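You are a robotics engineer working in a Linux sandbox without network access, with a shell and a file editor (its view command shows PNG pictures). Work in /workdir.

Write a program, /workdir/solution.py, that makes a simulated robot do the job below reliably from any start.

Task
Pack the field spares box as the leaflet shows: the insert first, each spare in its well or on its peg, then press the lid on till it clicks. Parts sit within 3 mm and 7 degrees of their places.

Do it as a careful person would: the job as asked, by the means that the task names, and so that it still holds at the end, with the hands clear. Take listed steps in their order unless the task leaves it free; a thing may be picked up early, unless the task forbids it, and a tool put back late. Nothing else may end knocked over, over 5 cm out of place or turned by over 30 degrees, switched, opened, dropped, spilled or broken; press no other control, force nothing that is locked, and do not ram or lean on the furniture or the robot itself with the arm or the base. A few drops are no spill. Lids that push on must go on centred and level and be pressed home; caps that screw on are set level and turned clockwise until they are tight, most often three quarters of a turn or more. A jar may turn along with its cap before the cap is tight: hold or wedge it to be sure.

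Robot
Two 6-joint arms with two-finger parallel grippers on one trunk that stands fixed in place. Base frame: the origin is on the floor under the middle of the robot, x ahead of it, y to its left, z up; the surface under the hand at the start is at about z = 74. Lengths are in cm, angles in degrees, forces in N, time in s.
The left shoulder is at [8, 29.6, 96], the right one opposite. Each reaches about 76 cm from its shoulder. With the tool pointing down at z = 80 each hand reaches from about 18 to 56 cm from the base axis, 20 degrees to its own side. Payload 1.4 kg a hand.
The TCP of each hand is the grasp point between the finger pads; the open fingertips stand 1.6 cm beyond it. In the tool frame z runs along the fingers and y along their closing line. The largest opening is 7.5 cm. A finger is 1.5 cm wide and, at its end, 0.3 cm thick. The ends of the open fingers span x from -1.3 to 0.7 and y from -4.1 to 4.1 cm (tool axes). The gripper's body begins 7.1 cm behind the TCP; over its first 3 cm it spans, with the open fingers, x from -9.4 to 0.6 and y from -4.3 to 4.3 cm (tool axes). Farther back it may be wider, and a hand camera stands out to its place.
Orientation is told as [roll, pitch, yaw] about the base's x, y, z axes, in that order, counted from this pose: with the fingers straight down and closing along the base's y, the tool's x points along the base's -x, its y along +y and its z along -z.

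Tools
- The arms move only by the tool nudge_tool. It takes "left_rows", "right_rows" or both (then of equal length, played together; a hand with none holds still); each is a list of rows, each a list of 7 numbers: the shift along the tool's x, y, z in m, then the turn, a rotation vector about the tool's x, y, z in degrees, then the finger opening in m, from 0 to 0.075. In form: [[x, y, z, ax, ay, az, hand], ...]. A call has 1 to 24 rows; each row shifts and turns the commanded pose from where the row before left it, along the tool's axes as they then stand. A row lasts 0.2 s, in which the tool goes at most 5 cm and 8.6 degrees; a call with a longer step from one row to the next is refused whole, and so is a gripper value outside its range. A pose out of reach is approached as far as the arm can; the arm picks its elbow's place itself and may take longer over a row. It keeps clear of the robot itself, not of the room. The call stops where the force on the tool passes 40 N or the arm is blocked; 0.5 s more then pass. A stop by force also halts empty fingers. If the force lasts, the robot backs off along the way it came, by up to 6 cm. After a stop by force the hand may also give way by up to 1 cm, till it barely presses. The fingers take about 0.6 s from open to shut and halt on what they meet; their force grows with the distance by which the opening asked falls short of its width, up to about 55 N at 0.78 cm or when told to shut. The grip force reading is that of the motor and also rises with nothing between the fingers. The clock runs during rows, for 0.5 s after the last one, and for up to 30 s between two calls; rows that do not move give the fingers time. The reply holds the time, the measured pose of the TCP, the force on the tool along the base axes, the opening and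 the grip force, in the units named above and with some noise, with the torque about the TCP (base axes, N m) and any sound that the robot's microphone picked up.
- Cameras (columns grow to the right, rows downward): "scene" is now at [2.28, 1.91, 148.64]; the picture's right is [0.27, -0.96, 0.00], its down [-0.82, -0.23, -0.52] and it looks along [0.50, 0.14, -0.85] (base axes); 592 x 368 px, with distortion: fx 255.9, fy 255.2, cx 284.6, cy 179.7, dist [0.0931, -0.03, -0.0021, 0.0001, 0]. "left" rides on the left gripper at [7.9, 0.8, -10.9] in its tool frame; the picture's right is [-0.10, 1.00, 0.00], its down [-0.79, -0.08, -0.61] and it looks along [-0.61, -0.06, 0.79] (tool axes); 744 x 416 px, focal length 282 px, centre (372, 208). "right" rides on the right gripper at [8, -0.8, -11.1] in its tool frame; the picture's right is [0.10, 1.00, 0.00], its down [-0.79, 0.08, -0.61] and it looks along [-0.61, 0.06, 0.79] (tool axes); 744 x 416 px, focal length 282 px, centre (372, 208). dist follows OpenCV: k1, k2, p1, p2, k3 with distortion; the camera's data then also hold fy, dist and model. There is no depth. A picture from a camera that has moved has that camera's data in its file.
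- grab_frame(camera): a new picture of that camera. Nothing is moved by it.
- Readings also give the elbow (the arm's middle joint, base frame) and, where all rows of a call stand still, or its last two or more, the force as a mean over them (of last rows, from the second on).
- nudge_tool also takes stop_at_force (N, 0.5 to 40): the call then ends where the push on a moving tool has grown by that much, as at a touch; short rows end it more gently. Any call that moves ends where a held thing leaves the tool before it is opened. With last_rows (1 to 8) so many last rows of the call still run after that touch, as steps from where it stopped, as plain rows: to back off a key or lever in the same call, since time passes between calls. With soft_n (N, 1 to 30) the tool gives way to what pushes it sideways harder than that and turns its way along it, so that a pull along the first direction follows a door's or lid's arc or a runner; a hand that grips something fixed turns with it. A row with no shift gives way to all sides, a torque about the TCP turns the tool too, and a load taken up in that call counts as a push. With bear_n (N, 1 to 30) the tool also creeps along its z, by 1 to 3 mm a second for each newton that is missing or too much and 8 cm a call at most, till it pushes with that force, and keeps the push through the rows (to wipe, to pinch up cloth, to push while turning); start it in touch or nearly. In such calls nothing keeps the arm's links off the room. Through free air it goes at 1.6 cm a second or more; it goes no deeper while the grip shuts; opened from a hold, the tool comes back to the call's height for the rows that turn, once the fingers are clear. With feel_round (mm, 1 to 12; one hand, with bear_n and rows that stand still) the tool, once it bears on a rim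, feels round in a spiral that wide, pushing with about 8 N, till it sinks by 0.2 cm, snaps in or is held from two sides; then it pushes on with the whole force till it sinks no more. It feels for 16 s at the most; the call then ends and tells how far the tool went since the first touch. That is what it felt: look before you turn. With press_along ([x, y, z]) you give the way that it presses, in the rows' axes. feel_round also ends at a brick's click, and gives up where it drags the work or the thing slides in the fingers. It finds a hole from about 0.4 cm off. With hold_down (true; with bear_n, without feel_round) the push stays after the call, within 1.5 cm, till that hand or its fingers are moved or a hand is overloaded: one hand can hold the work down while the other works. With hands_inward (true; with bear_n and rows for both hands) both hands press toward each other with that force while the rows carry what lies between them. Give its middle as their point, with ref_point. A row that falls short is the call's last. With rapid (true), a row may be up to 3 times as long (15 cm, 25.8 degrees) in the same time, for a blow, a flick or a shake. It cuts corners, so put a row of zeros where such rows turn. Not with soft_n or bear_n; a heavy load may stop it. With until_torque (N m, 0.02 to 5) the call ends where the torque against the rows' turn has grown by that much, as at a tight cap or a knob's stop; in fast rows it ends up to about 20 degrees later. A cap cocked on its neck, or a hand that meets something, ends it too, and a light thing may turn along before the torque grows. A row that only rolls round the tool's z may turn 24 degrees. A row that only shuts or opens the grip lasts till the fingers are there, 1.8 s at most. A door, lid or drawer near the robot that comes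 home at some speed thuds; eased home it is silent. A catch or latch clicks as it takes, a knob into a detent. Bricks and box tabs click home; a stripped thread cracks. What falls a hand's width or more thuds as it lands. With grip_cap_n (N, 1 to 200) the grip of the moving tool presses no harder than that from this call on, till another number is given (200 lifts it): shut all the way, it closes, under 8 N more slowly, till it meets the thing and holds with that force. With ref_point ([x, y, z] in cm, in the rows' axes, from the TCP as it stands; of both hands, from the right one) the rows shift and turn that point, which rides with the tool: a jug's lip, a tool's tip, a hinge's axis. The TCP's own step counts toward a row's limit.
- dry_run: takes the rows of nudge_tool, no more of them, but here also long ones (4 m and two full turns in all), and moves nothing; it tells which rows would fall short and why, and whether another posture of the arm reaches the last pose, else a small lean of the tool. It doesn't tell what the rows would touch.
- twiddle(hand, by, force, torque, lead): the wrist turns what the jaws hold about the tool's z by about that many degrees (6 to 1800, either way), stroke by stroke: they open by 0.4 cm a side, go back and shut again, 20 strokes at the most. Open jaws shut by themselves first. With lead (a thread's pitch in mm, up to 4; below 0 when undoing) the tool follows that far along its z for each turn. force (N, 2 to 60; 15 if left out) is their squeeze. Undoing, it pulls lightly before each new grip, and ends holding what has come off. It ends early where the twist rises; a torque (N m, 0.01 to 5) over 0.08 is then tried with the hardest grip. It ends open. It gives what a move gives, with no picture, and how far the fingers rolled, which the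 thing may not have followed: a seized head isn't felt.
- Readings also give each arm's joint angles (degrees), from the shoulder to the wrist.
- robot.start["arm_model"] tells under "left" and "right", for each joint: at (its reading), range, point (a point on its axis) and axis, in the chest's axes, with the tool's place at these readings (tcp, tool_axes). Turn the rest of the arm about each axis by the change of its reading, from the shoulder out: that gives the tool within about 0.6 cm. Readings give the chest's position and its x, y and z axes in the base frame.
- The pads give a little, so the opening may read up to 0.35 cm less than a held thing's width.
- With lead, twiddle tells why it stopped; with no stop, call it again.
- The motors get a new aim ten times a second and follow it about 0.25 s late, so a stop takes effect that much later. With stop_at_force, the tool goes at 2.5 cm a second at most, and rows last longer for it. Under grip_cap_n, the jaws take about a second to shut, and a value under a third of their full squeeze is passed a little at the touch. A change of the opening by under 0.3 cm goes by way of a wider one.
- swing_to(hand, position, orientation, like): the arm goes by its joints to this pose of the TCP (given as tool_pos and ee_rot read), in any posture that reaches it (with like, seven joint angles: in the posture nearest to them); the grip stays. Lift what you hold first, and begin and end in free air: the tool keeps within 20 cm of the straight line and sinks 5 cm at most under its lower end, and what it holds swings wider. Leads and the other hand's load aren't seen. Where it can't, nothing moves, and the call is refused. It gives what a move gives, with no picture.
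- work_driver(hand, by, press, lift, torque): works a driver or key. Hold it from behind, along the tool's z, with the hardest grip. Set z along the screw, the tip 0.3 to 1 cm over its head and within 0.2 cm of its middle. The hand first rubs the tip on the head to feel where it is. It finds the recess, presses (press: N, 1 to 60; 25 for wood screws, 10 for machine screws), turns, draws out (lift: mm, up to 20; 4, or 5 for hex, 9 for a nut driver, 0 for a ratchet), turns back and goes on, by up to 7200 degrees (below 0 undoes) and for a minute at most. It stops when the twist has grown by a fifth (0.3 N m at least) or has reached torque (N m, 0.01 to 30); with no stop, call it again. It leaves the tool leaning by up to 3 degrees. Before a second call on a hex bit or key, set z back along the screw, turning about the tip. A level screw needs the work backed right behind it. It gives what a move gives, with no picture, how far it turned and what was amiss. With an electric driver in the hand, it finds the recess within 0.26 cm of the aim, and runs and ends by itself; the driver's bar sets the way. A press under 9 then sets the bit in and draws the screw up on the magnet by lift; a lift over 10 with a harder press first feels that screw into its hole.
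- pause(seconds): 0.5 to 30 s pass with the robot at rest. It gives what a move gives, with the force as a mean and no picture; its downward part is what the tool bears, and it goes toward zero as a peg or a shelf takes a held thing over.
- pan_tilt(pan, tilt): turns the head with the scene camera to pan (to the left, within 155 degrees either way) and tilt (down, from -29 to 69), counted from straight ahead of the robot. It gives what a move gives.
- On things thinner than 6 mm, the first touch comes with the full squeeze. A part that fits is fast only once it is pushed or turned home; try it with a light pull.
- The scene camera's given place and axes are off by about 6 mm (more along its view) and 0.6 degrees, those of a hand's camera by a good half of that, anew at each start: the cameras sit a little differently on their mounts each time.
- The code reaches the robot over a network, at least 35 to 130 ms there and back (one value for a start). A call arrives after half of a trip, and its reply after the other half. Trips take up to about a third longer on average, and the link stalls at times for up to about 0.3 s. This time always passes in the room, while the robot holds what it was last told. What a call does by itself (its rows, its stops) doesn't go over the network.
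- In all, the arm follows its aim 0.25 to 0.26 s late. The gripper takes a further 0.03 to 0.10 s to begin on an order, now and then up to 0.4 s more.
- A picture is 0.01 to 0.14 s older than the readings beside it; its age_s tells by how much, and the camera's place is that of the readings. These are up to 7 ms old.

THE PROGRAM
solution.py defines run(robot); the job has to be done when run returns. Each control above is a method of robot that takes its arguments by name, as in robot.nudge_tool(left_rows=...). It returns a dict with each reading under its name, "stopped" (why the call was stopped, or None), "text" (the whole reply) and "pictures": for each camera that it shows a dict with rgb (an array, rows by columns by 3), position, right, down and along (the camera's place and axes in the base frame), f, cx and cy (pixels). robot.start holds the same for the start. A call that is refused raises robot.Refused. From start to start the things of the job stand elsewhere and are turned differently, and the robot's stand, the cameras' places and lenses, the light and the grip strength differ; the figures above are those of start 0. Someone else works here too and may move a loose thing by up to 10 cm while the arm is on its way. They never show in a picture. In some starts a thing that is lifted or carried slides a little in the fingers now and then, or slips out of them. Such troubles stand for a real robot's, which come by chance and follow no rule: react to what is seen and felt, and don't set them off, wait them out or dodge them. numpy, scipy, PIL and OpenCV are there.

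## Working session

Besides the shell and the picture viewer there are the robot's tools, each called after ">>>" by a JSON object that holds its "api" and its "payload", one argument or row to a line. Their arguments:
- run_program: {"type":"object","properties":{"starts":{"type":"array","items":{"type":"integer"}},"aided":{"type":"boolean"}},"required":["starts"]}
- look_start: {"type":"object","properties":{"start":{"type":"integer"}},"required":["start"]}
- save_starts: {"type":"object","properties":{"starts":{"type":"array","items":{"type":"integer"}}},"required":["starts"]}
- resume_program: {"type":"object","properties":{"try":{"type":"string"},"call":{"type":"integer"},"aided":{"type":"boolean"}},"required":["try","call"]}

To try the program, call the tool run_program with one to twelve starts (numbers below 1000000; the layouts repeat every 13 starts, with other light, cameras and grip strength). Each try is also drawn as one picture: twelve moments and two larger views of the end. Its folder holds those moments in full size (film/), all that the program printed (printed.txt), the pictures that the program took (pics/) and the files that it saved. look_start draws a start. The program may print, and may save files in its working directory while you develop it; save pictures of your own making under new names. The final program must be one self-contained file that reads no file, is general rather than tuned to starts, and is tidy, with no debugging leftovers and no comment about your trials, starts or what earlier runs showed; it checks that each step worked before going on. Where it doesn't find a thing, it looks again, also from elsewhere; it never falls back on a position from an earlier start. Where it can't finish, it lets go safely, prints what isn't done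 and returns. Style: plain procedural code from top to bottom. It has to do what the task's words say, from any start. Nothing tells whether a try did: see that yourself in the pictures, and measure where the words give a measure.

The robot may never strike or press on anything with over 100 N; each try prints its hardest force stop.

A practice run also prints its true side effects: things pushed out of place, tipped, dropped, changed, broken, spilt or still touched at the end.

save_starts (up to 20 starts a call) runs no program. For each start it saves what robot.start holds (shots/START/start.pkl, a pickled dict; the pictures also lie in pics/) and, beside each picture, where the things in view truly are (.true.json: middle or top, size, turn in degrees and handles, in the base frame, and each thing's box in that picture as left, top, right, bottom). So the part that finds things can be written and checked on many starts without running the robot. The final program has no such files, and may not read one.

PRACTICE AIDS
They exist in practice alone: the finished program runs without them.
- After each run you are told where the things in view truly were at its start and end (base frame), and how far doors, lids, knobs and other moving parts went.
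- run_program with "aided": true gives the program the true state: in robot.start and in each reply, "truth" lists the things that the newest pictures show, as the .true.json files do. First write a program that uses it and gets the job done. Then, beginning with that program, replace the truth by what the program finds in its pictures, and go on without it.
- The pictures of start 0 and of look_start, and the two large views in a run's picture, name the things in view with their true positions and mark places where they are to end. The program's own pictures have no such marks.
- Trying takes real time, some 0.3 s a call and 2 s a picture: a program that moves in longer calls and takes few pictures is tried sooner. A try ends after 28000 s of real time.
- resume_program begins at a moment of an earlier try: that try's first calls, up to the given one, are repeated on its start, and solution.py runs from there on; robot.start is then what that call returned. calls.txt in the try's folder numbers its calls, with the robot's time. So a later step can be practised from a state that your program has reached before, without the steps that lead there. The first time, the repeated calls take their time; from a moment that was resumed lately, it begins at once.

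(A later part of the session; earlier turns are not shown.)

```bash
cd /workdir; cat src/c_filter.py src/d_vision.py
```

```text
# ---------------------------------------------------------------- the estimate
# Frames hang on one another: a thing on the room, on the box or on a hand; a
# hand on its arm's foot; a camera on its hand. Each has six error states, and
# each arm sixteen more: joint offsets, flex under its weight and gear play.

ARM_SPREAD = np.r_[1, 1, 1, 3, 3, 4, [0.3] * 4, [0.05] * 6]
ARM_USUAL = np.r_[[0.0] * 6, 0.2, 0.3, 0.35, 0.5, 0.18, 0.07, 0.05, 0.07, 0.13, 0.1]
WOBBLE = np.diag(np.r_[[0.04] * 3, np.radians([0.12] * 3)] ** 2)
STATES = 200
FRAMES, ARMS, STATE = {}, {}, {}


def doubt(across, up, tilt, yaw, axes=np.eye(4)):
    """The covariance of a pose, from its standard deviations in the given axes."""
    factor = adjoint(axes) * np.r_[across, across, up, np.radians([tilt, tilt, yaw])]
    return factor @ factor.T


def room_axes(pose):
    """The room's axes at a pose's origin, as seen from that pose."""
    return inverse(pose) @ shift(*pose[:3, 3])


def set_frame(name, parent, pose, cov, **more):
    """Places a frame anew, forgetting what was known of it."""
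    if name not in FRAMES:
        first = 2 * len(ARM_SPREAD) + 6 * len(FRAMES)
        FRAMES[name] = dict(states=slice(first, first + 6))
    FRAMES[name].update(more, parent=parent, pose=pose)
    own = FRAMES[name]['states']
    STATE['cov'][own] = STATE['cov'][:, own] = 0
    STATE['cov'][own, own] = cov


def is_lost(name):
    """Whether a frame's place is unknown, or that of one it hangs on."""
    return name is not None and (name not in FRAMES or FRAMES[name].get('lost') or is_lost(FRAMES[name]['parent']))


def loosen(name, cov):
    own = FRAMES[name]['states']
    STATE['cov'][own, own] += cov


def rehang(name, parent):
    """Hangs a frame on another parent without moving it or losing what is known."""
    pose, slope = between(parent, name)
    change = np.eye(STATES)
    change[FRAMES[name]['states']] = slope
    STATE['cov'] = change @ STATE['cov'] @ change.T
    FRAMES[name].update(parent=parent, pose=pose)


def joint_errors(hand, joints, lag):
    """How each of an arm's states adds to its joint angles."""
    tool, axes, points = arm_chain(hand, joints)
    weight_at = carry(tool, np.array([2.0, 0, -11]))
    lever = np.einsum('ij,ij->i', axes, np.cross(weight_at - points, [0, 0, -1])) / [1, 40, 25, 10, 10, 1]
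    return np.c_[np.eye(6), np.diag(lever)[:, 1:5], -np.diag(np.r_[np.clip(lag[0] / 0.3, -1, 1), lag[1:]])]


def note_joints(hand, joints):
    """Takes in a reading. The part of the arm's error that follows no rule fades as it moves or is led anew."""
    arm, own = ARMS[hand], FRAMES[hand]['states']
    lag = arm['command'] - joints
    kept = np.exp(-np.linalg.norm(joints - arm['joints']) / 25 - np.linalg.norm(lag - arm['lag']) / 12)
    STATE['cov'][own] *= kept
    STATE['cov'][:, own] *= kept
    loosen(hand, WOBBLE * (1 - kept ** 2))
    FRAMES[hand]['pose'] = as_pose(kept * as_step(FRAMES[hand]['pose']))
    arm.update(joints=joints, lag=lag, effect=joint_errors(hand, joints, lag), chain=None)


def locate(name):
    """A frame's pose in the room, and its twist for a change of each state."""
    if name is None:
        return np.eye(4), np.zeros((6, STATES))
    frame = FRAMES[name]
    pose, slope = locate(frame['parent'])
    if name in ARMS:
        arm = ARMS[name]
        if arm['chain'] is None:
            tool, axes, points = arm_chain(name, arm['joints'] + arm['effect'] @ arm['errors'])
            arm['chain'] = tool, np.radians(np.c_[np.cross(points, axes), axes].T) @ arm['effect']
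        slope[:, arm['states']] = adjoint(pose) @ arm['chain'][1]
        pose = pose @ arm['chain'][0]
    pose = pose @ frame['pose']
    slope[:, frame['states']] = adjoint(pose)
    return pose, slope


def where(name):
    return locate(name)[0]


def between(first, second):
    """The second frame as seen from the first, and its step for a change of each state."""
    (pose_a, slope_a), (pose_b, slope_b) = locate(first), locate(second)
    return inverse(pose_a) @ pose_b, adjoint(inverse(pose_b)) @ (slope_b - slope_a)


def learn(slope, information, pull):
    """Kalman update by a measurement of one relative pose, given in information form."""
    cov = STATE['cov']
    gain = cov @ slope.T @ np.linalg.inv(information @ slope @ cov @ slope.T + np.eye(6))
    change = gain @ pull
    cov = cov - gain @ information @ slope @ cov
    STATE['cov'] = (cov + cov.T) / 2
    for frame in FRAMES.values():
        frame['pose'] = frame['pose'] @ as_pose(change[frame['states']])
    for arm in ARMS.values():
        arm.update(errors=arm['errors'] + change[arm['states']], chain=None)


def read_tool(reply, hand):
    pose = shift(*reply[hand + '_tool_pos'])
    pose[:3, :3] = Rotation.from_euler('xyz', reply[hand + '_ee_rot'], degrees=True).as_matrix()
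    return pose @ DOWN


def joints_near(hand, joints, spread_of_joints, pose):
    """The joint angles that agree best with a reading of them and a reading of the tool's pose."""
    tool, axes, points = arm_chain(hand, joints)
    weights = 1 / np.r_[[0.012] * 3, np.radians([0.04] * 3)]
    slope = np.radians(np.c_[np.cross(axes, tool[:3, 3] - points), axes]) * weights
    miss = np.r_[pose[:3, 3] - tool[:3, 3], as_step(pose @ inverse(tool))[3:]] * weights
    return joints + np.linalg.solve(slope @ slope.T + np.eye(6) / spread_of_joints ** 2, slope @ miss)


def read_joints(reply, hand):
    return joints_near(hand, np.delete(reply[hand + '_joint angles'], 2), 0.035, read_tool(reply, hand))


def read_camera(picture):
    pose = shift(*picture['position'])
    pose[:3, :3] = Rotation.from_matrix(np.transpose([picture['right'], picture['down'], picture['along']])).as_matrix()
    return pose


def begin_estimate(start):
    FRAMES.clear()
    STATE.update(cov=np.zeros((STATES, STATES)), random=np.random.default_rng(0))
    for k, hand in enumerate(SIDE):
        tool = read_tool(start, hand)
        joints, own = read_joints(start, hand), slice(k * len(ARM_SPREAD), (k + 1) * len(ARM_SPREAD))
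        mount = inverse(tool) @ read_camera(start['pictures'][hand])
        ARMS[hand] = dict(states=own, errors=ARM_USUAL.copy(), joints=joints, command=joints, lag=0, mount=mount)
        STATE['cov'][own, own] = np.diag(ARM_SPREAD ** 2)
        set_frame(hand + ' foot', None, np.eye(4), doubt(0.5, 0.5, 0.4, 0.2, shift(6, 30 * SIDE[hand], 96)))
        set_frame(hand, hand + ' foot', np.eye(4), WOBBLE, model=gripper_model(start[hand + '_grip_width']))
        set_frame(hand + ' camera', hand, mount, doubt(0.25, 0.6, 0.35, 0.35))
        note_joints(hand, joints)


# ---------------------------------------------------------------- fitting models to a picture

GAMMA = 2.3


def colour_maps(image):
    """For each colour, how well every pixel has it (0 to 1). Glare bleaches green and blue, and turns orange yellow."""
    hue, saturation, value = cv2.split(cv2.cvtColor(np.clip(image / 255, 0, 1), cv2.COLOR_RGB2HSV))
    maps = [np.zeros_like(hue)]
    for middle, half, dullest, richest, darkest, brightest in COLOURS:
        outside = [(np.abs((hue - middle + 180) % 360 - 180) - half) / (0.6 * half),
                   (dullest - saturation) / (0.3 * dullest + 0.05), (saturation - richest) / 0.15,
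                   (darkest - value) / 0.15, (value - brightest) / 0.2]
        maps.append(np.clip(1 - np.max(outside, axis=0), 0, 1))
    glare = 0.6 * ((value > 0.75) & (saturation < 0.2))
    for colour in (GREEN, BLUE):
        maps[colour] = np.maximum(maps[colour], glare)
    maps[ORANGE] = np.maximum(maps[ORANGE], 0.7 * ((value > 0.92) & (hue < 62) & (saturation > 0.08)))
    return [colour_map.astype(np.float32) for colour_map in maps]


def prepare(camera, picture):
    """Undistorts a picture and maps its edges (as doubled angles, at three blurs) and its colours."""
    lens = np.array([[picture['f'], 0, picture['cx'] - 0.5],
                     [0, picture.get('fy', picture['f']), picture['cy'] - 0.5], [0, 0, 1]])
    rgb = np.asarray(picture['rgb'], np.float32)
    if 'dist' in picture:
        maps = cv2.initUndistortRectifyMap(lens, np.array(picture['dist'], float), None, lens, rgb.shape[1::-1], cv2.CV_32F)
        rgb = cv2.remap(rgb, *maps, cv2.INTER_CUBIC, borderMode=cv2.BORDER_REPLICATE)
    image = cv2.GaussianBlur(rgb, (0, 0), 0.6)
    dx, dy = cv2.Scharr(image, -1, 1, 0) / 32, cv2.Scharr(image, -1, 0, 1) / 32
    xx, yy, xy = (dx * dx).sum(2), (dy * dy).sum(2), (dx * dy).sum(2)
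    faint = np.hypot(1.5 * np.sqrt(np.median(xx + yy)), 0.04 * image.mean(2)).astype(np.float32)
    edges = np.dstack([xx - yy, 2 * xy]) / (xx + yy + faint ** 2 + 0.1)[..., None]
    return dict(camera=camera + ' camera', image=image, faint=faint, focal=np.diag(lens)[:2], centre=lens[:2, 2],
                edges=[edges] + [cv2.GaussianBlur(edges, (0, 0), blur) for blur in (1.2, 2.5)],
                colours=colour_maps(image), light=cv2.GaussianBlur((rgb.clip(0) / 255) ** GAMMA, (0, 0), 0.6))


def project(shot, points):
    return points[..., :2] / np.maximum(points[..., 2:], 0.1) * shot['focal'] + shot['centre']


def sample(image, pixels, method=cv2.INTER_LINEAR):
    """Values at an array (rows by columns by 2) of pixel positions; zero outside the picture."""
    return cv2.remap(image, pixels.astype(np.float32), None, method)


def in_picture(shot, points, border=3):
    pixels = project(shot, points)
    last = np.array(shot['image'].shape[1::-1]) - 1
    return (points[..., 2] > 2) & (pixels > border).all(-1) & (pixels < last - border).all(-1)


def blocked(model, eye, points, grow):
    """Which points lie in or behind a model's solids, seen from eye (all in the model's axes)."""
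    rays = points - eye
    nearest = np.clip(rays @ (model['middle'] - eye) / (rays * rays).sum(1), 0, 1)
    near = np.linalg.norm(eye + nearest[:, None] * rays - model['middle'], axis=1) < model['radius'] + 0.3
    result = np.zeros(len(points), bool)
    if near.any():
        normals, offsets = model['planes'][..., :3], model['planes'][..., 3] - grow
        approach = np.tensordot(rays[near], normals, (1, 2)) + 1e-9
        meets = -(normals @ eye + offsets) / approach
        enters = np.where(approach < 0, meets, 0).max(2)
        result[near] = (enters < np.where(approach > 0, meets, 1).min(2).clip(max=1)).any(1)
    return result


def scenery(shot, without=()):
    """The models that may hide something, each with its pose in the camera's axes."""
    back = inverse(where(shot['camera']))
    return [(frame['model'], back @ where(name)) for name, frame in FRAMES.items()
            if 'model' in frame and name not in without and not is_lost(name)]


def crease_points(creases, eye):
    """Where creases show from the eye, and which do. Close up, a rounded one is sharp only as an outline."""
    first, second, sight = creases[:, 6:9], creases[:, 9:], eye - creases[:, :3]
    facing_first, facing_second = (first * sight).sum(1, keepdims=True), (second * sight).sum(1, keepdims=True)
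    radius = np.linalg.norm(first, axis=1, keepdims=True)
    outward = unit(np.abs(facing_second) * first + np.abs(facing_first) * second)
    sharp = (facing_first * facing_second <= 0)[:, 0] | (radius[:, 0] < 0.003 * np.linalg.norm(sight, axis=1))
    return creases[:, :3] - first - second + radius * outward, sharp


def shown_points(shot, model, pose, others, most):
    """A model's edge points and colour spots that show at this pose, and how many edge points could."""
    eye, skin = inverse(pose)[:3, 3], model['skin']
    sight = unit(eye - skin[:, :3])
    facing = (sight * skin[:, 3:6]).sum(1)
    limb = skin[:, 7] * (np.abs(facing) < 0.087 * np.linalg.norm(sight[:, :2], axis=1)) > 0
    places, sharp = crease_points(model['creases'], eye)
    edges = np.r_[np.c_[model['creases'][:, :6], places][sharp],
                  np.c_[skin[limb, :3], unit(np.cross(skin[limb, 3:6], sight[limb])), skin[limb, :3]]]
    spots = skin[(facing > 0.35) & (skin[:, 6] != ANY)]
    edges, spots = edges[::len(edges) // (2 * most) + 1], spots[::len(spots) // (most // 4) + 1]
    points = np.r_[edges[:, :3], spots[:, :3]]
    bare = ~blocked(model, eye, points, -0.01)
    seen = carry(pose, points)
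    shown = bare & in_picture(shot, seen)
    for other, other_pose in others:
        if shown.any():
            camera = inverse(other_pose)
            shown[shown] = ~blocked(other, camera[:3, 3], carry(camera, seen[shown]), 0.1)
    return edges[shown[:len(edges)]], spots[shown[len(edges):]], bare[:len(edges)].sum()


def outlook(shot, group, pose, others=(), most=400):
    """What a group of models, each with its pose in the group, shows at this pose (camera axes)."""
    placed = [(model, pose @ inside) for model, inside in group]
    points, directions, spots, colours, could = [], [], [], [], 0
    for k, (model, inside) in enumerate(group):
        edge, spot, bare = shown_points(shot, *placed[k], [*others, *placed[:k], *placed[k + 1:]], most)
        points.append(carry(inside, edge[:, 6:]))
        directions.append(edge[:, 3:6] @ inside[:3, :3].T)
        spots.append(carry(inside, spot[:, :3]))
        colours.append(spot[:, 6].astype(int))
        could += bare
    points, directions = np.vstack(points), np.vstack(directions)
    pixels = project(shot, carry(pose, points))
    du, dv = unit(project(shot, carry(pose, points + 0.01 * directions)) - pixels).T
    return dict(points=points, pixels=pixels, normals=np.c_[dv, -du], doubled=np.c_[dv * dv - du * du, -2 * du * dv],
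                spots=np.vstack(spots), colours=np.concatenate(colours), share=len(points) / max(1, could))


def pixel_slopes(shot, pose, points, normals):
    """How far each edge point moves across its edge, in pixels, for a small step of the model."""
    seen = carry(pose, points)
    across = normals * shot['focal'] / seen[:, 2:]
    push = np.c_[across, -(across * seen[:, :2]).sum(1) / seen[:, 2]] @ pose[:3, :3]
    return np.c_[push, np.cross(points, push)]


def edge_scores(shot, view, pose, steps, blur):
    """How well the model's edges lie on the picture's after each of these steps."""
    keep = slice(None, None, len(view['points']) // 100 + 1)
    points = view['points'][keep]
    moved = points + steps[:, None, :3] + np.cross(steps[:, None, 3:], points)
    return (sample(shot['edges'][blur], project(shot, carry(pose, moved))) * view['doubled'][keep]).sum(2).mean(1)


def colour_scores(shot, view, pose, shifts):
    """How well the picture has the model's colours after each of these shifts."""
    total, weight = np.zeros(len(shifts)), 1e-9
    for colour in set(view['colours']):
        spots = view['spots'][view['colours'] == colour]
        pixels = project(shot, carry(pose, spots[::len(spots) // 16 + 1] + shifts[:, None]))
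        worth = min(len(spots), 6) * (2 if colour < PALE else 1)
        total += worth * sample(shot['colours'][colour], pixels).mean(1)
        weight += worth
    return total / weight


def rough_step(shot, view, pose, cov):
    """The likeliest of many random steps of the model, narrowed down from coarse to fine."""
    slopes = pixel_slopes(shot, pose, view['points'], view['normals'])
    stiffness = slopes.T @ slopes / len(slopes)
    vagueness = np.sqrt(np.trace(stiffness @ cov))
    best, unlikely = np.zeros(6), np.linalg.inv(cov)
    for blur, width, count in ((2, np.inf, 5000), (2, 5, 1000), (1, 2, 500)):
        if vagueness > (6 if width == np.inf else width / 2):
            narrowed = np.linalg.inv(unlikely + stiffness / width ** 2)
            steps = np.r_[[best], best + STATE['random'].normal(size=(count, 6)) @ np.linalg.cholesky(narrowed).T]
            scores = edge_scores(shot, view, pose, steps, blur) - 0.003 * ((steps @ unlikely) * steps).sum(1)
            best = steps[scores.argmax()]
    return best


def nearest_edges(shot, view, reach):
    """For each edge point, how far along its normal the picture's edge lies, and whether there is one.
    It is sought in linear light, where blur does not shift it toward the dark side."""
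    offsets = np.arange(-reach - 1, reach + 1.01, 0.5)
    normals = view['normals']
    line = view['pixels'][:, None] + offsets[:, None] * normals[:, None]
    along = normals[:, None, ::-1] * [1, -1]
    profile = sum(sample(shot['light'], line + k * along, cv2.INTER_CUBIC) for k in (-0.8, 0, 0.8)) / 3
    profile *= 255 / GAMMA * profile.mean(1, keepdims=True).clip(0.002) ** (1 / GAMMA - 1)
    faint = sample(shot['faint'], line).mean(1, keepdims=True) + 0.3
    strength = np.linalg.norm(profile[:, 2:] - profile[:, :-2], axis=2) / faint
    before, here, after = strength[:, :-2], strength[:, 1:-1], strength[:, 2:]
    aligned = (sample(shot['edges'][0], line[:, 2:-2]) * view['doubled'][:, None]).sum(2)
    merit = (here >= before) & (here > after) & (aligned > 0.2)
    merit = merit * np.minimum(here, 4) * np.exp(-2 * (offsets[2:-2] / reach) ** 2)
    pick = np.arange(len(merit)), merit.argmax(1)
    between_samples = (before - after)[pick] / np.minimum((before - 2 * here + after)[pick], -1e-6) / 4
    return offsets[2:-2][pick[1]] + between_samples.clip(-0.5, 0.5), merit[pick] > 0


def fit(shot, group, pose, cov, others):
    """Fits a group of models to the picture, from a pose (camera axes) known to within cov. None if too little shows."""
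    cov = cov + np.eye(6) * 1e-9
    view = outlook(shot, group, pose, others)
    if len(view['points']) < 12:
        return None
    step = rough_step(shot, view, pose, cov)
    for reach in (4, 2.5, 1.5):
        now = pose @ as_pose(step)
        view = outlook(shot, group, now, others)
        if len(view['points']) < 12:
            return None
        gaps, found = nearest_edges(shot, view, reach)
        slopes = pixel_slopes(shot, now, view['points'], view['normals'])
        wanted = gaps + slopes @ step
        distinct = len(np.unique(view['pixels'] // 4, axis=0))
        worth = min(distinct, 40) / len(gaps) / 0.4 ** 2
        for _ in range(4):
            weights = worth * found / (1 + ((wanted - slopes @ step) / (0.3 * reach)) ** 2)
            information, pull = slopes.T @ (weights[:, None] * slopes), slopes.T @ (weights * wanted)
            step = np.linalg.solve(cov @ information + np.eye(6), cov @ pull)
    misses = wanted - slopes @ step
    return dict(view, pose=pose @ as_pose(step), information=information, pull=pull, distinct=distinct,
                misses=misses, found=found, slopes=slopes, weights=weights, wanted=wanted, step=step,  # DEV
                surprise=step @ np.linalg.solve(cov, step), edge_match=np.mean(found / (1 + (misses / 0.8) ** 4)),
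                colour_match=colour_scores(shot, view, now, np.zeros((1, 3)))[0])
```

```bash
cd /workdir; cat src/e_seeing.py src/f_finding.py
```

```text
# ---------------------------------------------------------------- keeping track of things

PAD = np.array([0.1, 0.0, 1.3])
SLIDE = np.diag(np.r_[0.25, 0.02, 0.35, np.radians([1, 7, 3])] ** 2)


def things():
    """The things whose places are known, the large ones first and the trays last."""
    names = [name for name, frame in FRAMES.items() if 'kind' in frame and not is_lost(name)]
    return sorted(names, key=lambda name: (name.endswith('tray'), -FRAMES[name]['model']['radius']))


def held_by(hand):
    return [name for name in things() if FRAMES[name]['parent'] == hand]


def slack(name):
    """The covariance of how a thing may have shifted: in the fingers, in its seat or on the table."""
    frame = FRAMES[name]
    if frame['parent'] in ARMS:
        at_pads = adjoint(inverse(frame['pose']) @ shift(*PAD))
        return at_pads @ SLIDE @ at_pads.T
    if frame['parent'] is None:
        return doubt(0.5, 0.02, 0.1, 4, room_axes(frame['pose']))
    return doubt(0.12, 0.05, 0.3, 0.5) if name == 'insert' else doubt(0.08, 0.05, 2, 10)


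def fit_frames(shot, names, extra=0):
    """Fits these frames' models as one rigid group, from where they are believed to be."""
    pose, slope = between(shot['camera'], names[0])
    group = [(FRAMES[name]['model'], between(names[0], name)[0]) for name in names]
    result = fit(shot, group, pose, slope @ STATE['cov'] @ slope.T + extra, scenery(shot, names))
    return result and dict(result, slope=slope)


def follow(shot, name):
    """Finds a thing again close to its place and learns from it: 'seen', 'hidden' or 'missing'."""
    held = FRAMES[name]['parent'] in ARMS
    for extra in (np.zeros((6, 6)), slack(name)):
        result = shot['fits'][name] = fit_frames(shot, [name], extra)
        if result is None or (result['share'] < 0.4 and result['distinct'] < 45):
            return 'missing' if extra.any() else 'hidden'
        if (result['edge_match'] > (0.5 if extra.any() else 0.4) and result['surprise'] < (12 if held else 25)
                and (result['colour_match'] > 0.35 or len(result['spots']) < 6)):
            loosen(name, extra)
            trust = 0.02 if name.endswith('tray') else 1
            learn(result['slope'], trust * result['information'], trust * result['pull'])
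            return 'seen'
    return 'missing'


def find_fingers(shot, hand):
    """Learns from the empty fingers how the camera sits on the hand."""
    result = shot['fits'][hand] = fit_frames(shot, [hand])
    if result and result['edge_match'] > 0.5 and result['surprise'] < 40:
        learn(result['slope'], result['information'] / 4, result['pull'] / 4)


def find_bearings(shot):
    """While a camera's aim is still vague, sets it roughly by all that it shows."""
    names = [name for name in things() if FRAMES[name]['parent'] not in ARMS]
    if names:
        slope = between(shot['camera'], names[0])[1][3:]
        if np.trace(slope @ STATE['cov'] @ slope.T) > np.radians(2.5) ** 2:
            result = fit_frames(shot, names)
            if not result or result['edge_match'] < 0.35 or result['distinct'] < 100:
                return False
            learn(result['slope'], result['information'] / 50, result['pull'] / 50)
    return True


def digest(camera, picture):
    """Updates the estimate by a picture; the shot that comes back tells what was seen in it."""
    shot = dict(prepare(camera, picture), fits={}, status={})
    if camera in ARMS:
        arm = ARMS[camera]
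        note_joints(camera, joints_near(camera, arm['joints'], 0.05, read_camera(picture) @ inverse(arm['mount'])))
        if not held_by(camera):
            find_fingers(shot, camera)
    else:
        set_frame(shot['camera'], None, read_camera(picture), doubt(0.4, 0.9, 0.5, 0.5))
    shot['aimed'] = find_bearings(shot)
    if shot['aimed']:
        for name in things():
            shot['status'][name] = follow(shot, name)
    return shot


def look(robot, camera):
    return digest(camera, robot.grab_frame(camera=camera)['pictures'][camera])


# ---------------------------------------------------------------- searching a picture for things

LARGE = ['insert', 'lid', 'box', 'lid tray', 'picking tray']
SPARES = ['pot', 'oil', 'reel', 'primer', 'filter 1', 'filter 2', 'nut 1', 'nut 2', 'sprocket']
BENCH = (48, 5), (24, 60)
LEAST_RATING = {'picking tray': 0.6, 'box': 0.9, 'nut': 1.15}


def kind_of(name):
    return name.rstrip(' 12')


def grid(centre, half, step):
    """Points a step apart on a level rectangle."""
    xs, ys = (c + step * np.arange(-round(h / step), round(h / step) + 1) for c, h in zip(centre, half))
    return np.dstack(np.meshgrid(xs, ys)).reshape(-1, 2)


def covers(name, point, margin=0.0):
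    """Whether a point lies over a known thing's footprint."""
    if name not in things():
        return False
    inside = carry(inverse(where(name)), np.r_[point[:2], TABLE])
    return (np.abs(inside[:2]) < FRAMES[name]['model']['size'][:2] / 2 + margin).all()


def ground(kind, point):
    """The height at which a thing of this kind would stand there."""
    if kind == 'box' or kind.endswith('tray'):
        return TABLE
    if kind not in LARGE and covers('insert', point):
        return where('insert')[2, 3] + INSERT['top']
    on_tray = covers('lid tray', point) or covers('picking tray', point)
    return TABLE + TRAY_FLOOR * (on_tray or (kind in LARGE and 'lid tray' not in things()))


def rests(kind, step, lying):
    """The poses in which a thing may rest on the origin, about a step apart at its rim."""
    model, pose = MODELS[kind], np.eye(4)
    if lying:
        pose = shift(z=model['size'][0] / 2) @ turn('y', 90) @ turn('z', 90) @ shift(*-model['middle'])
    whole = 360 if lying else model['symmetry']
    count = int(np.radians(whole) * model['radius'] / step / 1.5) + 1
    return [turn('z', whole * k / count) @ pose for k in range(count)]


def guesses(shot, kind, area, lying):
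    """Poses within an area (centre and half sizes) where the picture has a thing's colours and outline, best first."""
    model, camera = MODELS[kind], where(shot['camera'])
    tile, blur, farthest = (10, 2, 150) if kind in LARGE else (5, 1, 48)
    found, jitter = [], np.array([0.5, 0.5, 0, 0, 0, 0.75 / model['radius']])
    for spot in grid(*area, tile):
        spot = np.r_[spot, ground(kind, spot)]
        seen = inverse(camera) @ shift(*spot)
        if not in_picture(shot, seen[:3, 3], -20) or seen[2, 3] > farthest:
            continue
        step = 2 * blur * seen[2, 3] / shot['focal'][0]
        steps = np.pad(grid((0, 0), (tile / 2, tile / 2), step), ((0, 0), (0, 4)))
        for rest in rests(kind, step, lying):
            view = outlook(shot, [(model, rest)], seen, most=100)
            colours = colour_scores(shot, view, seen, steps[:, :3])
            if view['share'] < 0.5 or colours.max() < 0.25:
                break
            likely = np.nonzero(colours > colours.max() - 0.35)[0]
            scores = edge_scores(shot, view, seen, steps[likely], blur) + 0.15 * colours[likely]
            if scores.max() > 0.25:
                best = np.repeat(likely[np.argsort(-scores)[:6]], 30)
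                finer = steps[best] + STATE['random'].uniform(-step, step, (len(best), 6)) * jitter
                scores = edge_scores(shot, view, seen, finer, blur - 1) + 0.15 * colours[best]
                found.append((scores.max(), shift(*spot) @ as_pose(finer[scores.argmax()]) @ rest, spot[2]))
    for _, pose, level in sorted(found, key=lambda entry: -entry[0]):
        ray = pose[:3, 3] - camera[:3, 3]
        yield shift(*ray / ray[2] * (ground(kind, pose[:3, 3]) - level)) @ pose


def is_free(kind, pose):
    """Whether no known thing is where this one would be."""
    middle = carry(pose, MODELS[kind]['middle'])
    for name in things():
        other = FRAMES[name]['model']
        if name in LARGE:
            packing = name != 'lid' and kind not in LARGE and FRAMES['insert']['parent'] == 'box'
            taken = name.endswith('tray') == kind.endswith('tray') and covers(name, middle, 0.5) and not packing
        else:
            gap = np.linalg.norm(carry(where(name), other['middle']) - middle)
            taken = kind not in LARGE and gap < 0.45 * (other['size'][0] + MODELS[kind]['size'][0])
        if taken:
            return False
    return True


def rating(result):
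    return result['edge_match'] + result['colour_match'] / 2 if result else 0


def candidates(shot, kind, area, lying):
    """A few different guesses at a thing, each fitted to the picture and rated."""
    model, camera, tried, rated = MODELS[kind], inverse(where(shot['camera'])), [], []
    for pose in guesses(shot, kind, area, lying):
        if len(tried) == 6:
            break
        apart = [as_step(inverse(other) @ pose) for other in tried]
        if is_free(kind, pose) and all(np.linalg.norm(step[:3]) > 0.3 * model['radius']
                                       or (kind != 'nut' and np.linalg.norm(step[3:]) > 1) for step in apart):
            tried.append(pose)
            spread_of_guess = (0.6, 0.2, 0.3, 3) if kind in LARGE else (0.15, 0.1, 5 * lying, 8)
            result = fit(shot, [(model, np.eye(4))], camera @ pose, doubt(*spread_of_guess, room_axes(pose)), scenery(shot))
            if result and result['share'] > 0.5:
                rated.append(dict(result, kind=kind, guess=pose, rating=rating(result)))
    return rated


def take_up(shot, name, candidate):
    """Enters a thing that has been found into the estimate."""
    kind, pose = candidate['kind'], candidate['guess']
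    set_frame(name, None, pose, doubt(3, 0.04, 0.1 if lean(pose) < 45 else 5, 15, room_axes(pose)),
              model=MODELS[kind], kind=kind, lost=False)
    learn(between(shot['camera'], name)[1], candidate['information'], candidate['pull'])
    shot['status'][name] = 'seen'


def search(shot, names, area=BENCH, lying=False, leniency=0.0):
    """Searches a picture for those of these things that are lost and takes up the ones it is sure of."""
    lost = [name for name in names if is_lost(name)]
    kinds = sorted(set(map(kind_of, lost))) if shot['aimed'] else []
    rated = [candidate for kind in kinds for candidate in candidates(shot, kind, area, lying)]
    for candidate in sorted(rated, key=lambda candidate: -candidate['rating']):
        kind = candidate['kind']
        wanted = [name for name in lost if kind_of(name) == kind and is_lost(name)]
        if wanted and candidate['rating'] > LEAST_RATING.get(kind, 1.0) - leniency and is_free(kind, candidate['guess']):
            take_up(shot, wanted[0], candidate)
```

```bash
cd /workdir; cat src/g_motion.py src/h_plan.py
```

```text
# ---------------------------------------------------------------- moving the soft arms
# A joint sticks until its command leads it by some degrees, so every command
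# leads by what that joint last needed in that direction, plus its give under a load.

LEAD = np.array([[-0.7, -1.7, -1.4, -1.4, -1.25, -1.1], [0.7, 1.5, 0.7, 1.5, 1.25, 1.1]])
STIFFNESS = np.radians([8000, 8000, 8000, 1000, 1000, 1000])
JITTER_SHARE = np.array([0, 0.5, 1, 0.5, 0, 0])
HOLDING_URGE = np.array([0.55, 0.3, 0.3, 0.3, 0.4, 0.4])
SMALLEST_MOVE = np.array([0.04, 0.08, 0.06, 0.1, 0.1, 0.1])
TRAVEL_HEIGHT = TABLE + 9
SHOULDER = 1


class Setback(Exception):
    """A step did not work. The job goes on from what the robot then holds and sees."""


def link_angles(hand):
    """The joint readings corrected for the play and give of the gears."""
    arm = ARMS[hand]
    return arm['joints'] + arm['effect'][:, 10:] @ arm['errors'][10:]


def angles_for(hand, poses):
    """The link angles at which the tool truly has these poses."""
    arm = ARMS[hand]
    angles = joints_for(hand, inverse(FRAMES[hand + ' foot']['pose']) @ poses @ inverse(FRAMES[hand]['pose']))
    typical = np.where(np.isfinite(angles), angles, arm['joints']).reshape(-1, 6)[0]
    return angles - joint_errors(hand, typical, np.zeros(6)) @ arm['errors']


def pose_at(hand, angles):
    """The tool's true pose at these link angles."""
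    true = angles + joint_errors(hand, angles, np.zeros(6)) @ ARMS[hand]['errors']
    return FRAMES[hand + ' foot']['pose'] @ arm_chain(hand, true)[0] @ FRAMES[hand]['pose']


def room_to_limits(angles):
    """Degrees left to the nearest joint limit or to a straight elbow; negative when out of reach."""
    room = np.minimum(angles - JOINT_LOW, JOINT_HIGH - angles)
    room[..., 2] = np.minimum(room[..., 2], angles[..., 2] - np.degrees(FOREARM_BEND) - 3)
    return np.nan_to_num(room.min(), nan=-99)


def within_limits(commands):
    low = JOINT_LOW + 0.5
    low[2] = np.degrees(FOREARM_BEND) + 3
    return np.clip(commands, low, JOINT_HIGH - 0.5)


def take_reply(reply):
    for hand, arm in ARMS.items():
        note_joints(hand, read_joints(reply, hand))
        arm['width'] = reply[hand + '_grip_width']
        FRAMES[hand]['model'] = gripper_model(arm['width'])
    STATE['reply'] = reply
    STATE['clicks'] += sum(sound in reply['text'].lower() for sound in ('click', 'snap'))


def friction_band(hand, angles):
    """The middle and half the width of the range of leads within which the joints stick at these angles.
    The jitter of the motors' aim narrows it as the elbow straightens."""
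    arm = ARMS[hand]
    tool, axes, points = arm_chain(hand, angles)
    give = np.einsum('ij,ij->i', axes, np.cross(carry(tool, PAD) - points, [0, 0, -arm['load']])) / STIFFNESS
    jitter = 0.3 / np.sin(max(np.radians(angles[2]) - FOREARM_BEND, 0.1) / 2) - 0.45
    return arm['lead'].mean(0) - give, np.maximum(np.ptp(arm['lead'], axis=0) / 2 - jitter * JITTER_SHARE, 0.2)


def learn_leads(hand, ways):
    """Joints that have just slipped, each in this way (1, -1, or 0 if not), trail by the lead that they need."""
    arm, now = ARMS[hand], link_angles(hand)
    middle, half = friction_band(hand, now)
    surplus = np.clip(arm['command'] - now - middle - ways * half, -0.8, 0.8) * (half > 0.4)
    arm['lead'] = np.clip(arm['lead'] + surplus * np.abs(ways) * (0.2 + 0.1 * np.outer([-1, 1], ways)), LEAD - 1.2, LEAD + 1.2)


def restate_command(robot, hand, command=None):
    """Sets the command outright, as rows add up their errors and a stop leaves it unknown. By default the arm stays put."""
    arm = ARMS[hand]
    if command is None:
        command, arm['urge'] = link_angles(hand) + friction_band(hand, arm['joints'])[0], np.zeros(6)
    arm['command'] = within_limits(command)
    pose = arm_chain(hand, arm['command'])[0]
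    take_reply(robot.swing_to(hand=hand, position=pose[:3, 3].tolist(), like=list(STATE['reply'][hand + '_joint angles']),
                              orientation=Rotation.from_matrix((pose @ DOWN)[:3, :3]).as_euler('xyz', True).tolist()))


def send(robot, hand, commands, **options):
    """Plays joint commands, one to a row. It is a setback if the robot stops or its load slips out."""
    arm = ARMS[hand]
    rows, last = [], arm_chain(hand, arm['command'])[0]
    for command in within_limits(commands):
        pose = arm_chain(hand, command)[0]
        step = as_step(inverse(last) @ pose)
        pieces = int(max(np.linalg.norm(step[:3]) / 4.9, np.degrees(np.linalg.norm(step[3:])) / 8.5)) + 1
        for k in range(pieces):
            moved = as_pose(step * k / pieces)[:3, :3].T @ step[:3] / pieces
            rows.append([*(moved / 100).tolist(), *np.degrees(step[3:] / pieces).tolist(), arm['opening'] / 100])
        last, arm['command'] = pose, command
    for first in range(0, len(rows), 24):
        reply = robot.nudge_tool(**{hand + '_rows': rows[first:first + 24]}, **options)
        trouble = reply['stopped'] or ('out of reach' in reply['text'] and 'a pose was out of reach')
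        if trouble:
            arm.update(command=read_joints(reply, hand), load=max(arm['load'], 0))
        take_reply(reply)
        if trouble or (held_by(hand) and arm['opening'] == 0 and arm['width'] < 0.4):
            restate_command(robot, hand)
            raise Setback(trouble or 'it slipped out of the fingers')


def drive(robot, hand, path, free=True):
    """Leads the links along a path of angles; in free air it learns how far each joint trails."""
    arm, start = ARMS[hand], link_angles(hand)
    steps = np.diff(np.r_[[start], path], axis=0)
    ways = np.clip(steps / (0.3 * np.abs(steps).mean(0) + 0.02), -1, 1)
    middles, halves = np.transpose([friction_band(hand, angles) for angles in path], (1, 0, 2))
    leads = middles + ways * halves
    arm['urge'] = 0.7 * ways[-1]
    send(robot, hand, np.r_[[start + leads[0]], path + leads])
    if free:
        learn_leads(hand, np.trunc(ways[-1]) * ((link_angles(hand) - start) * ways[-1] > 1))


def inch(robot, hand, goal, coarseness=1):
    """One small step toward link angles: a joint that is off is led harder each time until it slips,
    and is eased once it is there."""
    arm, now = ARMS[hand], link_angles(hand)
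    error, (middle, half) = goal - now, friction_band(hand, now)
    off = np.abs(error) > SMALLEST_MOVE * coarseness
    harder = np.abs(arm['urge']) + 0.07 * coarseness + 0.4 * np.minimum(np.abs(error), 0.8) / half
    urge = np.sign(error) * np.where(error * arm['urge'] > 0, np.clip(harder, 0.65, 1 + 1.3 / half), 0.65)
    urge = np.where(off, urge, np.where(arm['urge'] < 0, -1, 1) * HOLDING_URGE)
    changed, arm['urge'] = off | (urge != arm['urge']), urge
    send(robot, hand, [np.where(changed, now + off * error + middle + urge * half, arm['command'])])
    learn_leads(hand, np.sign(error) * (off & ((link_angles(hand) - now) * np.sign(error) > 0.2)))


def bear(robot, hand, load):
    """Commands the joints to stay where they are under a load (N, downward). A load below zero presses down."""
    arm, now = ARMS[hand], link_angles(hand)
    arm.update(load=load, urge=np.zeros(6))
    send(robot, hand, np.linspace(arm['command'], now + friction_band(hand, now)[0], 4)[1:])


def grip(robot, hand, opening, force=200):
    arm = ARMS[hand]
    arm['opening'] = float(np.clip(opening, 0, OPEN))
    send(robot, hand, [arm['command']] * 2, grip_cap_n=force)


def line_to(hand, goal, step):
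    """Link angles along the straight way from the tool's pose to the goal."""
    start = where(hand)
    way = as_step(inverse(start) @ goal)
    count = int(max(np.linalg.norm(way[:3]), np.degrees(np.linalg.norm(way[3:])) / 2.5) / step) + 1
    path = angles_for(hand, np.array([start @ as_pose(way * (k + 1) / count) for k in range(count)]))
    path += np.linspace(1, 0, count + 1)[1:, None] * (link_angles(hand) - angles_for(hand, start))
    if not np.isfinite(path).all():
        raise Setback('a pose was out of reach')
    return path


def glide(robot, hand, goal, step=1.0, free=True):
    drive(robot, hand, line_to(hand, goal, step), free)


def angles_to_put(hand, point, pose, wrist_slack):
    """Link angles for a tool pose. Wrist joints that are nearly right stay put; the others keep a point of the tool true."""
    now, angles = link_angles(hand), line_to(hand, pose, 9)[-1]
    angles[3:] = np.where(np.abs(angles - now) < wrist_slack, now, angles)[3:]
    for _ in range(3):
        here = carry(pose_at(hand, angles), point)
        _, axes, points = arm_chain(hand, angles)
        slope = np.radians(np.cross(axes[:3], here - points[:3]).T)
        angles[:3] += np.linalg.solve(slope.T @ slope + 1e-4 * np.eye(3), slope.T @ (carry(pose, point) - here))
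    return angles


def settle(robot, hand, goal, tolerance, wrist_slack=2):
    """Brings the pads to their place in a tool pose by small steps."""
    for _ in range(10):
        angles = angles_to_put(hand, PAD, goal, wrist_slack)
        near = np.linalg.norm(carry(goal, PAD) - carry(where(hand), PAD)) < tolerance
        if near and np.abs(angles - link_angles(hand))[3:].max() < wrist_slack:
            return
        inch(robot, hand, angles, tolerance / 0.08)


def lowest_point(hand, pose):
    spheres = hand_points(hand, OPEN)
    heights = [(carry(pose, spheres[:, :3])[:, 2] - spheres[:, 3]).min()]
    for name in held_by(hand):
        heights.append(carry(pose @ FRAMES[name]['pose'], FRAMES[name]['model']['creases'][:, :3])[:, 2].min())
    return min(heights)


def raised(hand, pose, height):
    """The pose raised by a height, and drawn in toward the shoulder as far as the arm's reach calls for."""
    outward = unit(pose[:2, 3] - [6, 30 * SIDE[hand]])
    options = [shift(*-outward * pull, height) @ pose for pull in (0, 1, 2, 4, 7)]
    return next((option for option in options if room_to_limits(angles_for(hand, option)) > 2.5), pose)


def rise(robot, hand):
    """Takes the hand and its load straight up until they are truly above everything on the table."""
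    for _ in range(5):
        lack = TRAVEL_HEIGHT - lowest_point(hand, where(hand))
        if lack < 0.7:
            return
        glide(robot, hand, raised(hand, where(hand), min(lack + 0.3, 4.5)), 1.2)
    raise Setback('the hand could not rise')


def travel(robot, hand, goal):
    """Goes by the joints to a pose above the things, keeping the hand and its load above them."""
    rise(robot, hand)
    start, end = link_angles(hand), angles_for(hand, goal)
    if room_to_limits(end) < 0:
        raise Setback('a pose was out of reach')
    speed = np.array([4, 5, 6, 7, 7, 7]) * (0.8 if held_by(hand) else 1)
    count = int((np.abs(end - start) / speed).max() * 1.3) + 2
    share = np.linspace(0, 1, count + 1)[1:]
    share = (share + (1 - np.cos(np.pi * share)) / 2) / 2
    path = start + share[:, None] * (end - start)
    for k in range(count - 1):
        pose = pose_at(hand, path[k])
        lack = TRAVEL_HEIGHT + 1 - lowest_point(hand, pose)
        if lack > 0:
            path[k] = angles_for(hand, raised(hand, pose, lack))
    drive(robot, hand, path)
    restate_command(robot, hand, ARMS[hand]['command'])


def park(robot, hand):
    pose = tool_pose((22, 48 * SIDE[hand], 96), 25 * SIDE[hand], 5)
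    if np.linalg.norm(where(hand)[:3, 3] - pose[:3, 3]) > 5:
        travel(robot, hand, pose)


def make_way(robot, hand):
    """Parks the other hand."""
    park(robot, 'right' if hand == 'left' else 'left')


def begin_motion(robot):
    STATE['clicks'] = 0
    for arm in ARMS.values():
        arm.update(lead=LEAD.copy(), load=0, urge=np.zeros(6), opening=OPEN)
    take_reply(robot.start)
    for hand in ARMS:
        restate_command(robot, hand)


# ---------------------------------------------------------------- choosing grips
# A grip is told by its yaw and tilt in the thing's axes. A spare that lies on its side is
# stood up by a steep tilt, or is first gripped from above (tilt 90) and laid down elsewhere.

TILTS = (0, 8, -8, 16, 24, 30, 36, 42, 47, 51, 53, 55, 58, -36, -40, -44, 90)
# Height of the fingertips above a thing's foot, then the width for each yaw of the grip.
GRIPS = {'pot': (1.45, {0: 3.6}), 'oil': (1.45, {0: 2.55}), 'reel': (1.45, {0: 4.2}), 'primer': (1.35, {0: 2.0}),
         'filter': (1.45, {0: 1.5}), 'nut': (0.45, {0: 1.65}), 'sprocket': (0.4, {0: 3.3}),
         'insert': (2.0, {0: 0.9, 90: 3.3, 180: 0.9, 270: 3.3}), 'lid': (1.3, {0: 1.1, 90: 6.0})}
RELEASE = 0.7


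@functools.lru_cache(maxsize=None)
def hand_points(hand, opening):
    """Spheres (centre and radius, tool axes) that outline the fingers, the gripper and its camera."""
    depths = np.r_[np.arange(1.55, -3, -0.35), np.arange(-3.3, -7.2, -0.75)]
    _, back, front, thick = (np.interp(-depths, -np.array(FINGER)[:, 0], column) for column in np.array(FINGER).T)
    points = [[x, side * (opening / 2 + y), z, 0]
              for z, x0, x1, y1 in zip(depths, back, front, thick) for side in (1, -1)
              for x, y in [(x0, 0), (x1, 0)] + [(x, y1) for x in np.linspace(x0, x1, int((x1 - x0) / 0.8) + 2)]]
    points += [[x, y * half, z, 0.5] for x in np.linspace(-8.9, 0.2, 7) for y in np.linspace(-1, 1, 6)
               for z, half in ((-7.6, 3.9), (-9.6, 3.9), (-11.5, 5))]
    camera = [[x, 0.8 * SIDE[hand], z, radius] for x, z, radius in ((8, -11, 1.4), (9, -12.2, 1.2), (5, -13, 1.4))]
    return np.array(points + camera + [[-4.4, 0, -15, 5]])


def others(*names):
    """The models of all things but these, each with its pose."""
    return [(FRAMES[name]['model'], where(name)) for name in things() if name not in names]


def solids_near(centre, placed):
    """The solids (planes in the room's axes) of these placed models near a point, and last the table."""
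    solids = []
    for model, pose in placed:
        normals = model['planes'][..., :3] @ pose[:3, :3].T
        planes = np.tile([0.0, 0.0, 0.0, -99.0], (len(normals), 16, 1))
        planes[:, :normals.shape[1]] = np.dstack([normals, model['planes'][..., 3] - normals @ pose[:3, 3]])
        solids.append(planes[(planes @ np.r_[centre, 1]).max(1) < 18])
    return np.vstack(solids + [np.tile([0.0, 0.0, 1.0, -TABLE], (1, 16, 1))]).astype(np.float32)


def clearance(spheres, poses, solids, floor=-np.inf):
    """The least distance between the solids and the spheres at any of these poses, lifted to the floor if below it."""
    centres = np.vstack([carry(pose, spheres[:, :3]) for pose in poses])
    radii = np.tile(spheres[:, 3], len(poses))
    centres[:, 2] = np.maximum(centres[:, 2], floor)
    low = centres[:, 2] - radii < TRAVEL_HEIGHT - 1
    points = np.c_[centres[low], np.ones(low.sum())].astype(np.float32)
    distances = np.tensordot(solids, points, (2, 1)).max(1).min(0, initial=9)
    return (distances - radii[low]).min(initial=9)


def site(kind, pose, placed):
    """What the hand has to mind when it is on a thing at this pose among these placed models."""
    centre = pose[:3, 3]
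    farthest = np.vstack([centre] + [carry(at, model['creases'][:, :3]) for model, at in placed]).max(0)
    return dict(kind=kind, pose=pose, solids=solids_near(centre, placed), surveyed=farthest[:2] + [4, 1.5],
                own=solids_near(centre, [(MODELS[kind], pose)])[:-1], known={})


def grip_on(kind, yaw, tilt):
    """The tool's pose in a thing's axes."""
    lowest = (np.array([[0.72, 1.55], [-0.43, 1.55]]) - PAD[::2]) @ [np.sin(np.radians(tilt)), np.cos(np.radians(tilt))]
    y = INSERT['rib'][1] if kind == 'insert' else 0
    return tool_pose((0, y, GRIPS[kind][0] + lowest.max()), yaw, tilt) @ shift(*-PAD)


def above(hand, pose, height):
    """The pose raised by this height; from 6 cm on it is also drawn in toward the shoulder."""
    outward = unit(pose[:2, 3] - [6, 30 * SIDE[hand]])
    return shift(*-outward * max(0, height - 6) * 0.6, height) @ pose


def overhead(hand, tool, pose):
    """The tool pose from which the hand comes down on a thing at this pose."""
    return above(hand, tool, TRAVEL_HEIGHT + 0.3 - pose[2, 3])


def approach_cost(hand, tool, openings, place):
    """The cost of coming down to this tool pose; infinite if out of reach or blocked."""
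    angles = angles_for(hand, np.array([tool, above(hand, tool, 3), overhead(hand, tool, place['pose'])]))
    room, spheres = room_to_limits(angles), hand_points(hand, openings[0])
    if room < 2.5 or min(clearance(spheres, [tool], place[solids]) for solids in ('solids', 'own')) < 0.05:
        return np.inf
    floor = carry(tool, PAD)[2] + 0.2
    gap = min(clearance(spheres, [above(hand, tool, height) for height in (0, 1.2, 3)], place['solids'], floor),
              clearance(hand_points(hand, openings[1]), [tool], place['solids'], floor))
    if gap < -0.05:
        return np.inf
    centres = carry(tool, spheres[:, :3])
    unknown = (centres[:, :2] + spheres[:, 3:] - place['surveyed'])[centres[:, 2] - spheres[:, 3] < TABLE + 13]
    straightness = max(0, (64 / (angles[0, 2] - np.degrees(FOREARM_BEND))) ** 2 - 1)
    return (9 * max(0, 1 - gap / 0.8) ** 2 + 2 * max(0, 1 - room / 14) ** 2 + (angles[0, 5] / 110) ** 2
            + straightness + unknown.max(initial=0))


def best_approach(place, hand, style, tilt, spare):
    """The cheapest way to have the hand on a thing with this much opening to spare: cost and grip."""
    kind, key = place['kind'], (hand, style, tilt, spare)
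    if key not in place['known']:
        width, options = GRIPS[kind][1][style], [(np.inf, None)]
        for yaw in range(style, style + 360, MODELS[kind]['symmetry'] if kind in LARGE else 5 if 50 < tilt < 60 else 15):
            tool = place['pose'] @ grip_on(kind, yaw, tilt)
            if tool[2, 2] < -0.5 and abs(tool[2, 1]) < (0.5 if kind in LARGE else 0.14):
                cost = approach_cost(hand, tool, (min(OPEN, width + spare), width), place)
                off_flats = yaw % 60 - 30 if kind == 'nut' and spare != RELEASE else 0
                options.append((cost + (off_flats / 12) ** 2, grip_on(kind, yaw, tilt)))
        place['known'][key] = min(options, key=lambda option: option[0])
    return place['known'][key]


def leaning_cost(tilt, fine):
    """Fine work wants an upright tool."""
    return (max(tilt, -2 * tilt) / 18) ** 2 if fine else (tilt / 45) ** 2


def plan_move(source, target, fine, failed=()):
    """The best hand and grip to carry a thing from one site to another. Ways that have failed cost more."""
    best = dict(cost=np.inf)
    for tilt, hand, (style, width) in itertools.product(TILTS, SIDE, GRIPS[source['kind']][1].items()):
        cost = leaning_cost(tilt, fine) + 3 * failed.count((hand, tilt))
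        for spare, narrowness in ((2.2, 0), (1.0, 1)):
            if cost + narrowness < best['cost']:
                picking, pick = best_approach(source, hand, style, tilt, spare)
                placing, place = best_approach(target, hand, style, tilt, RELEASE) if picking < np.inf else (0, None)
                if cost + narrowness + picking + placing < best['cost']:
                    best = dict(cost=cost + narrowness + picking + placing, hand=hand, tilt=tilt, style=style, width=width,
                                opening=min(OPEN, width + spare), pick=pick, source=source['pose'],
                                target=target['pose'] @ place @ inverse(pick))
    return best


def free_sites(name, lying=False):
    """Free places on the table in front of the robot where a thing could be put down, the roomiest first."""
    kind, placed = FRAMES[name]['kind'], others(name)
    model, found = MODELS[kind], []
    outline = np.c_[model['creases'][:, :3], np.zeros(len(model['creases']))]
    turns = range(0, 360, 45) if lying or name in LARGE else [0]
    for spot, yaw in itertools.product(grid((38, 0), (10, 20), 5), turns):
        pose = shift(*spot, TABLE) @ turn('z', yaw) @ rests(kind, 9, lying)[0]
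        if is_free(kind, pose) and not any(covers(other, spot, 2) for other in LARGE if other != name):
            gap = clearance(outline, [pose], solids_near(pose[:3, 3], placed)[:-1])
            if gap > 2 and yaw < (model['symmetry'] or 360) + 360 * lying:
                found.append((min(gap, 7) - np.linalg.norm(spot - [39, 0]) / 8, pose))
    return [site(kind, pose, placed) for _, pose in sorted(found, key=lambda entry: -entry[0])[:24]]


def plan_by_way_of_table(name, source, target, failed):
    """The first leg of a way that puts the thing down in between to take it anew, with the cost of all legs."""
    best = dict(cost=np.inf)
    for count, stop in enumerate(free_sites(name)):
        first = plan_move(source, stop, False, failed)
        cost = first['cost'] + 3 + (plan_move(stop, target, True)['cost'] if first['cost'] < best['cost'] else 0)
        if cost < best['cost']:
            best = dict(first, cost=cost)
        if count > best['cost']:
            break
    return best


def plan_turning_over(name, source, failed):
    """A move that lays a fallen spare down where it can be stood up."""
    upright = free_sites(name)[:6]
    for stop in free_sites(name, lying=True):
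        first = plan_move(source, stop, False, failed)
        if first['cost'] < np.inf and min(plan_move(stop, last, False)['cost'] for last in upright) < 12:
            return first
    return dict(cost=np.inf)


def seat_of(name):
    """The frame that a thing belongs in, its foot's pose there, and how deep it goes in."""
    if name == 'insert':
        return 'box', shift(z=INSERT['foot']), BOX['height'] - INSERT['foot']
    if name == 'lid':
        return 'box', shift(z=BOX['height'] - LID['plug']), LID['plug']
    kind, x, y, _ = SEATS[SPARES.index(name)]
    foot, mouth = (INSERT['top'], INSERT['peg']) if kind in ON_PEG else (INSERT['well'], INSERT['top'])
    return 'insert', shift(x, y, foot), mouth - foot


def packing_cost(insert_pose):
    """How awkward it will be to reach all the seats of an insert at this pose."""
    placed, total = [(MODELS['box'], where('box')), (MODELS['insert'], insert_pose)], 0
    for name in SPARES:
        seat = site(kind_of(name), insert_pose @ seat_of(name)[1], placed)
        best = 40
        for tilt, hand in itertools.product(TILTS, SIDE):
            if leaning_cost(tilt, True) < best:
                best = min(best, leaning_cost(tilt, True) + best_approach(seat, hand, 0, tilt, RELEASE)[0])
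        placed.append((MODELS[seat['kind']], seat['pose']))
        total += best
    return total


def plan_next(name, failed):
    """The next move that brings a thing toward its seat. Its goal is given in the frame it will rest in."""
    kind, (parent, seat, _) = FRAMES[name]['kind'], seat_of(name)
    source, ways = site(kind, where(name), others(name)), []
    for yaw in (0, 180) if name == 'insert' else [0]:
        target = site(kind, where(parent) @ seat @ turn('z', yaw), others(name))
        later = packing_cost(target['pose']) if name == 'insert' else 0
        direct = plan_move(source, target, True, failed)
        ways.append((direct['cost'] + later, direct, parent))
        if direct['cost'] > 8:
            detour = plan_by_way_of_table(name, source, target, failed)
            ways.append((detour['cost'] + later, detour, None))
    cost, plan, parent = min(ways, key=lambda way: way[0])
    if cost == np.inf and lean(source['pose']) > 45:
        plan, parent = plan_turning_over(name, source, failed), None
    if plan['cost'] == np.inf:
        raise Setback('no hand can get at it')
    return dict(plan, parent=parent, goal=inverse(where(parent)) @ plan['target'])


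def plan_putting_aside(name, plan):
    """The plan for a thing that is already in the hand, changed so that it ends on a free place."""
    kind, ways = FRAMES[name]['kind'], []
    stops = free_sites(name)[:10] + free_sites(name, lying=True)[:10 * (plan['tilt'] == 90)]
    back = site(kind, plan['source'], others(name))
    for rank, stop in enumerate([back] + stops if name in LARGE and is_free(kind, back['pose']) else stops + [back]):
        cost, place = best_approach(stop, plan['hand'], plan['style'], plan['tilt'], RELEASE)
        if cost < np.inf:
            ways.append((cost + rank / 2, stop['pose'] @ place @ inverse(plan['pick'])))
    return dict(plan, parent=None, goal=min(ways, key=lambda way: way[0])[1] if ways else plan['source'])
```

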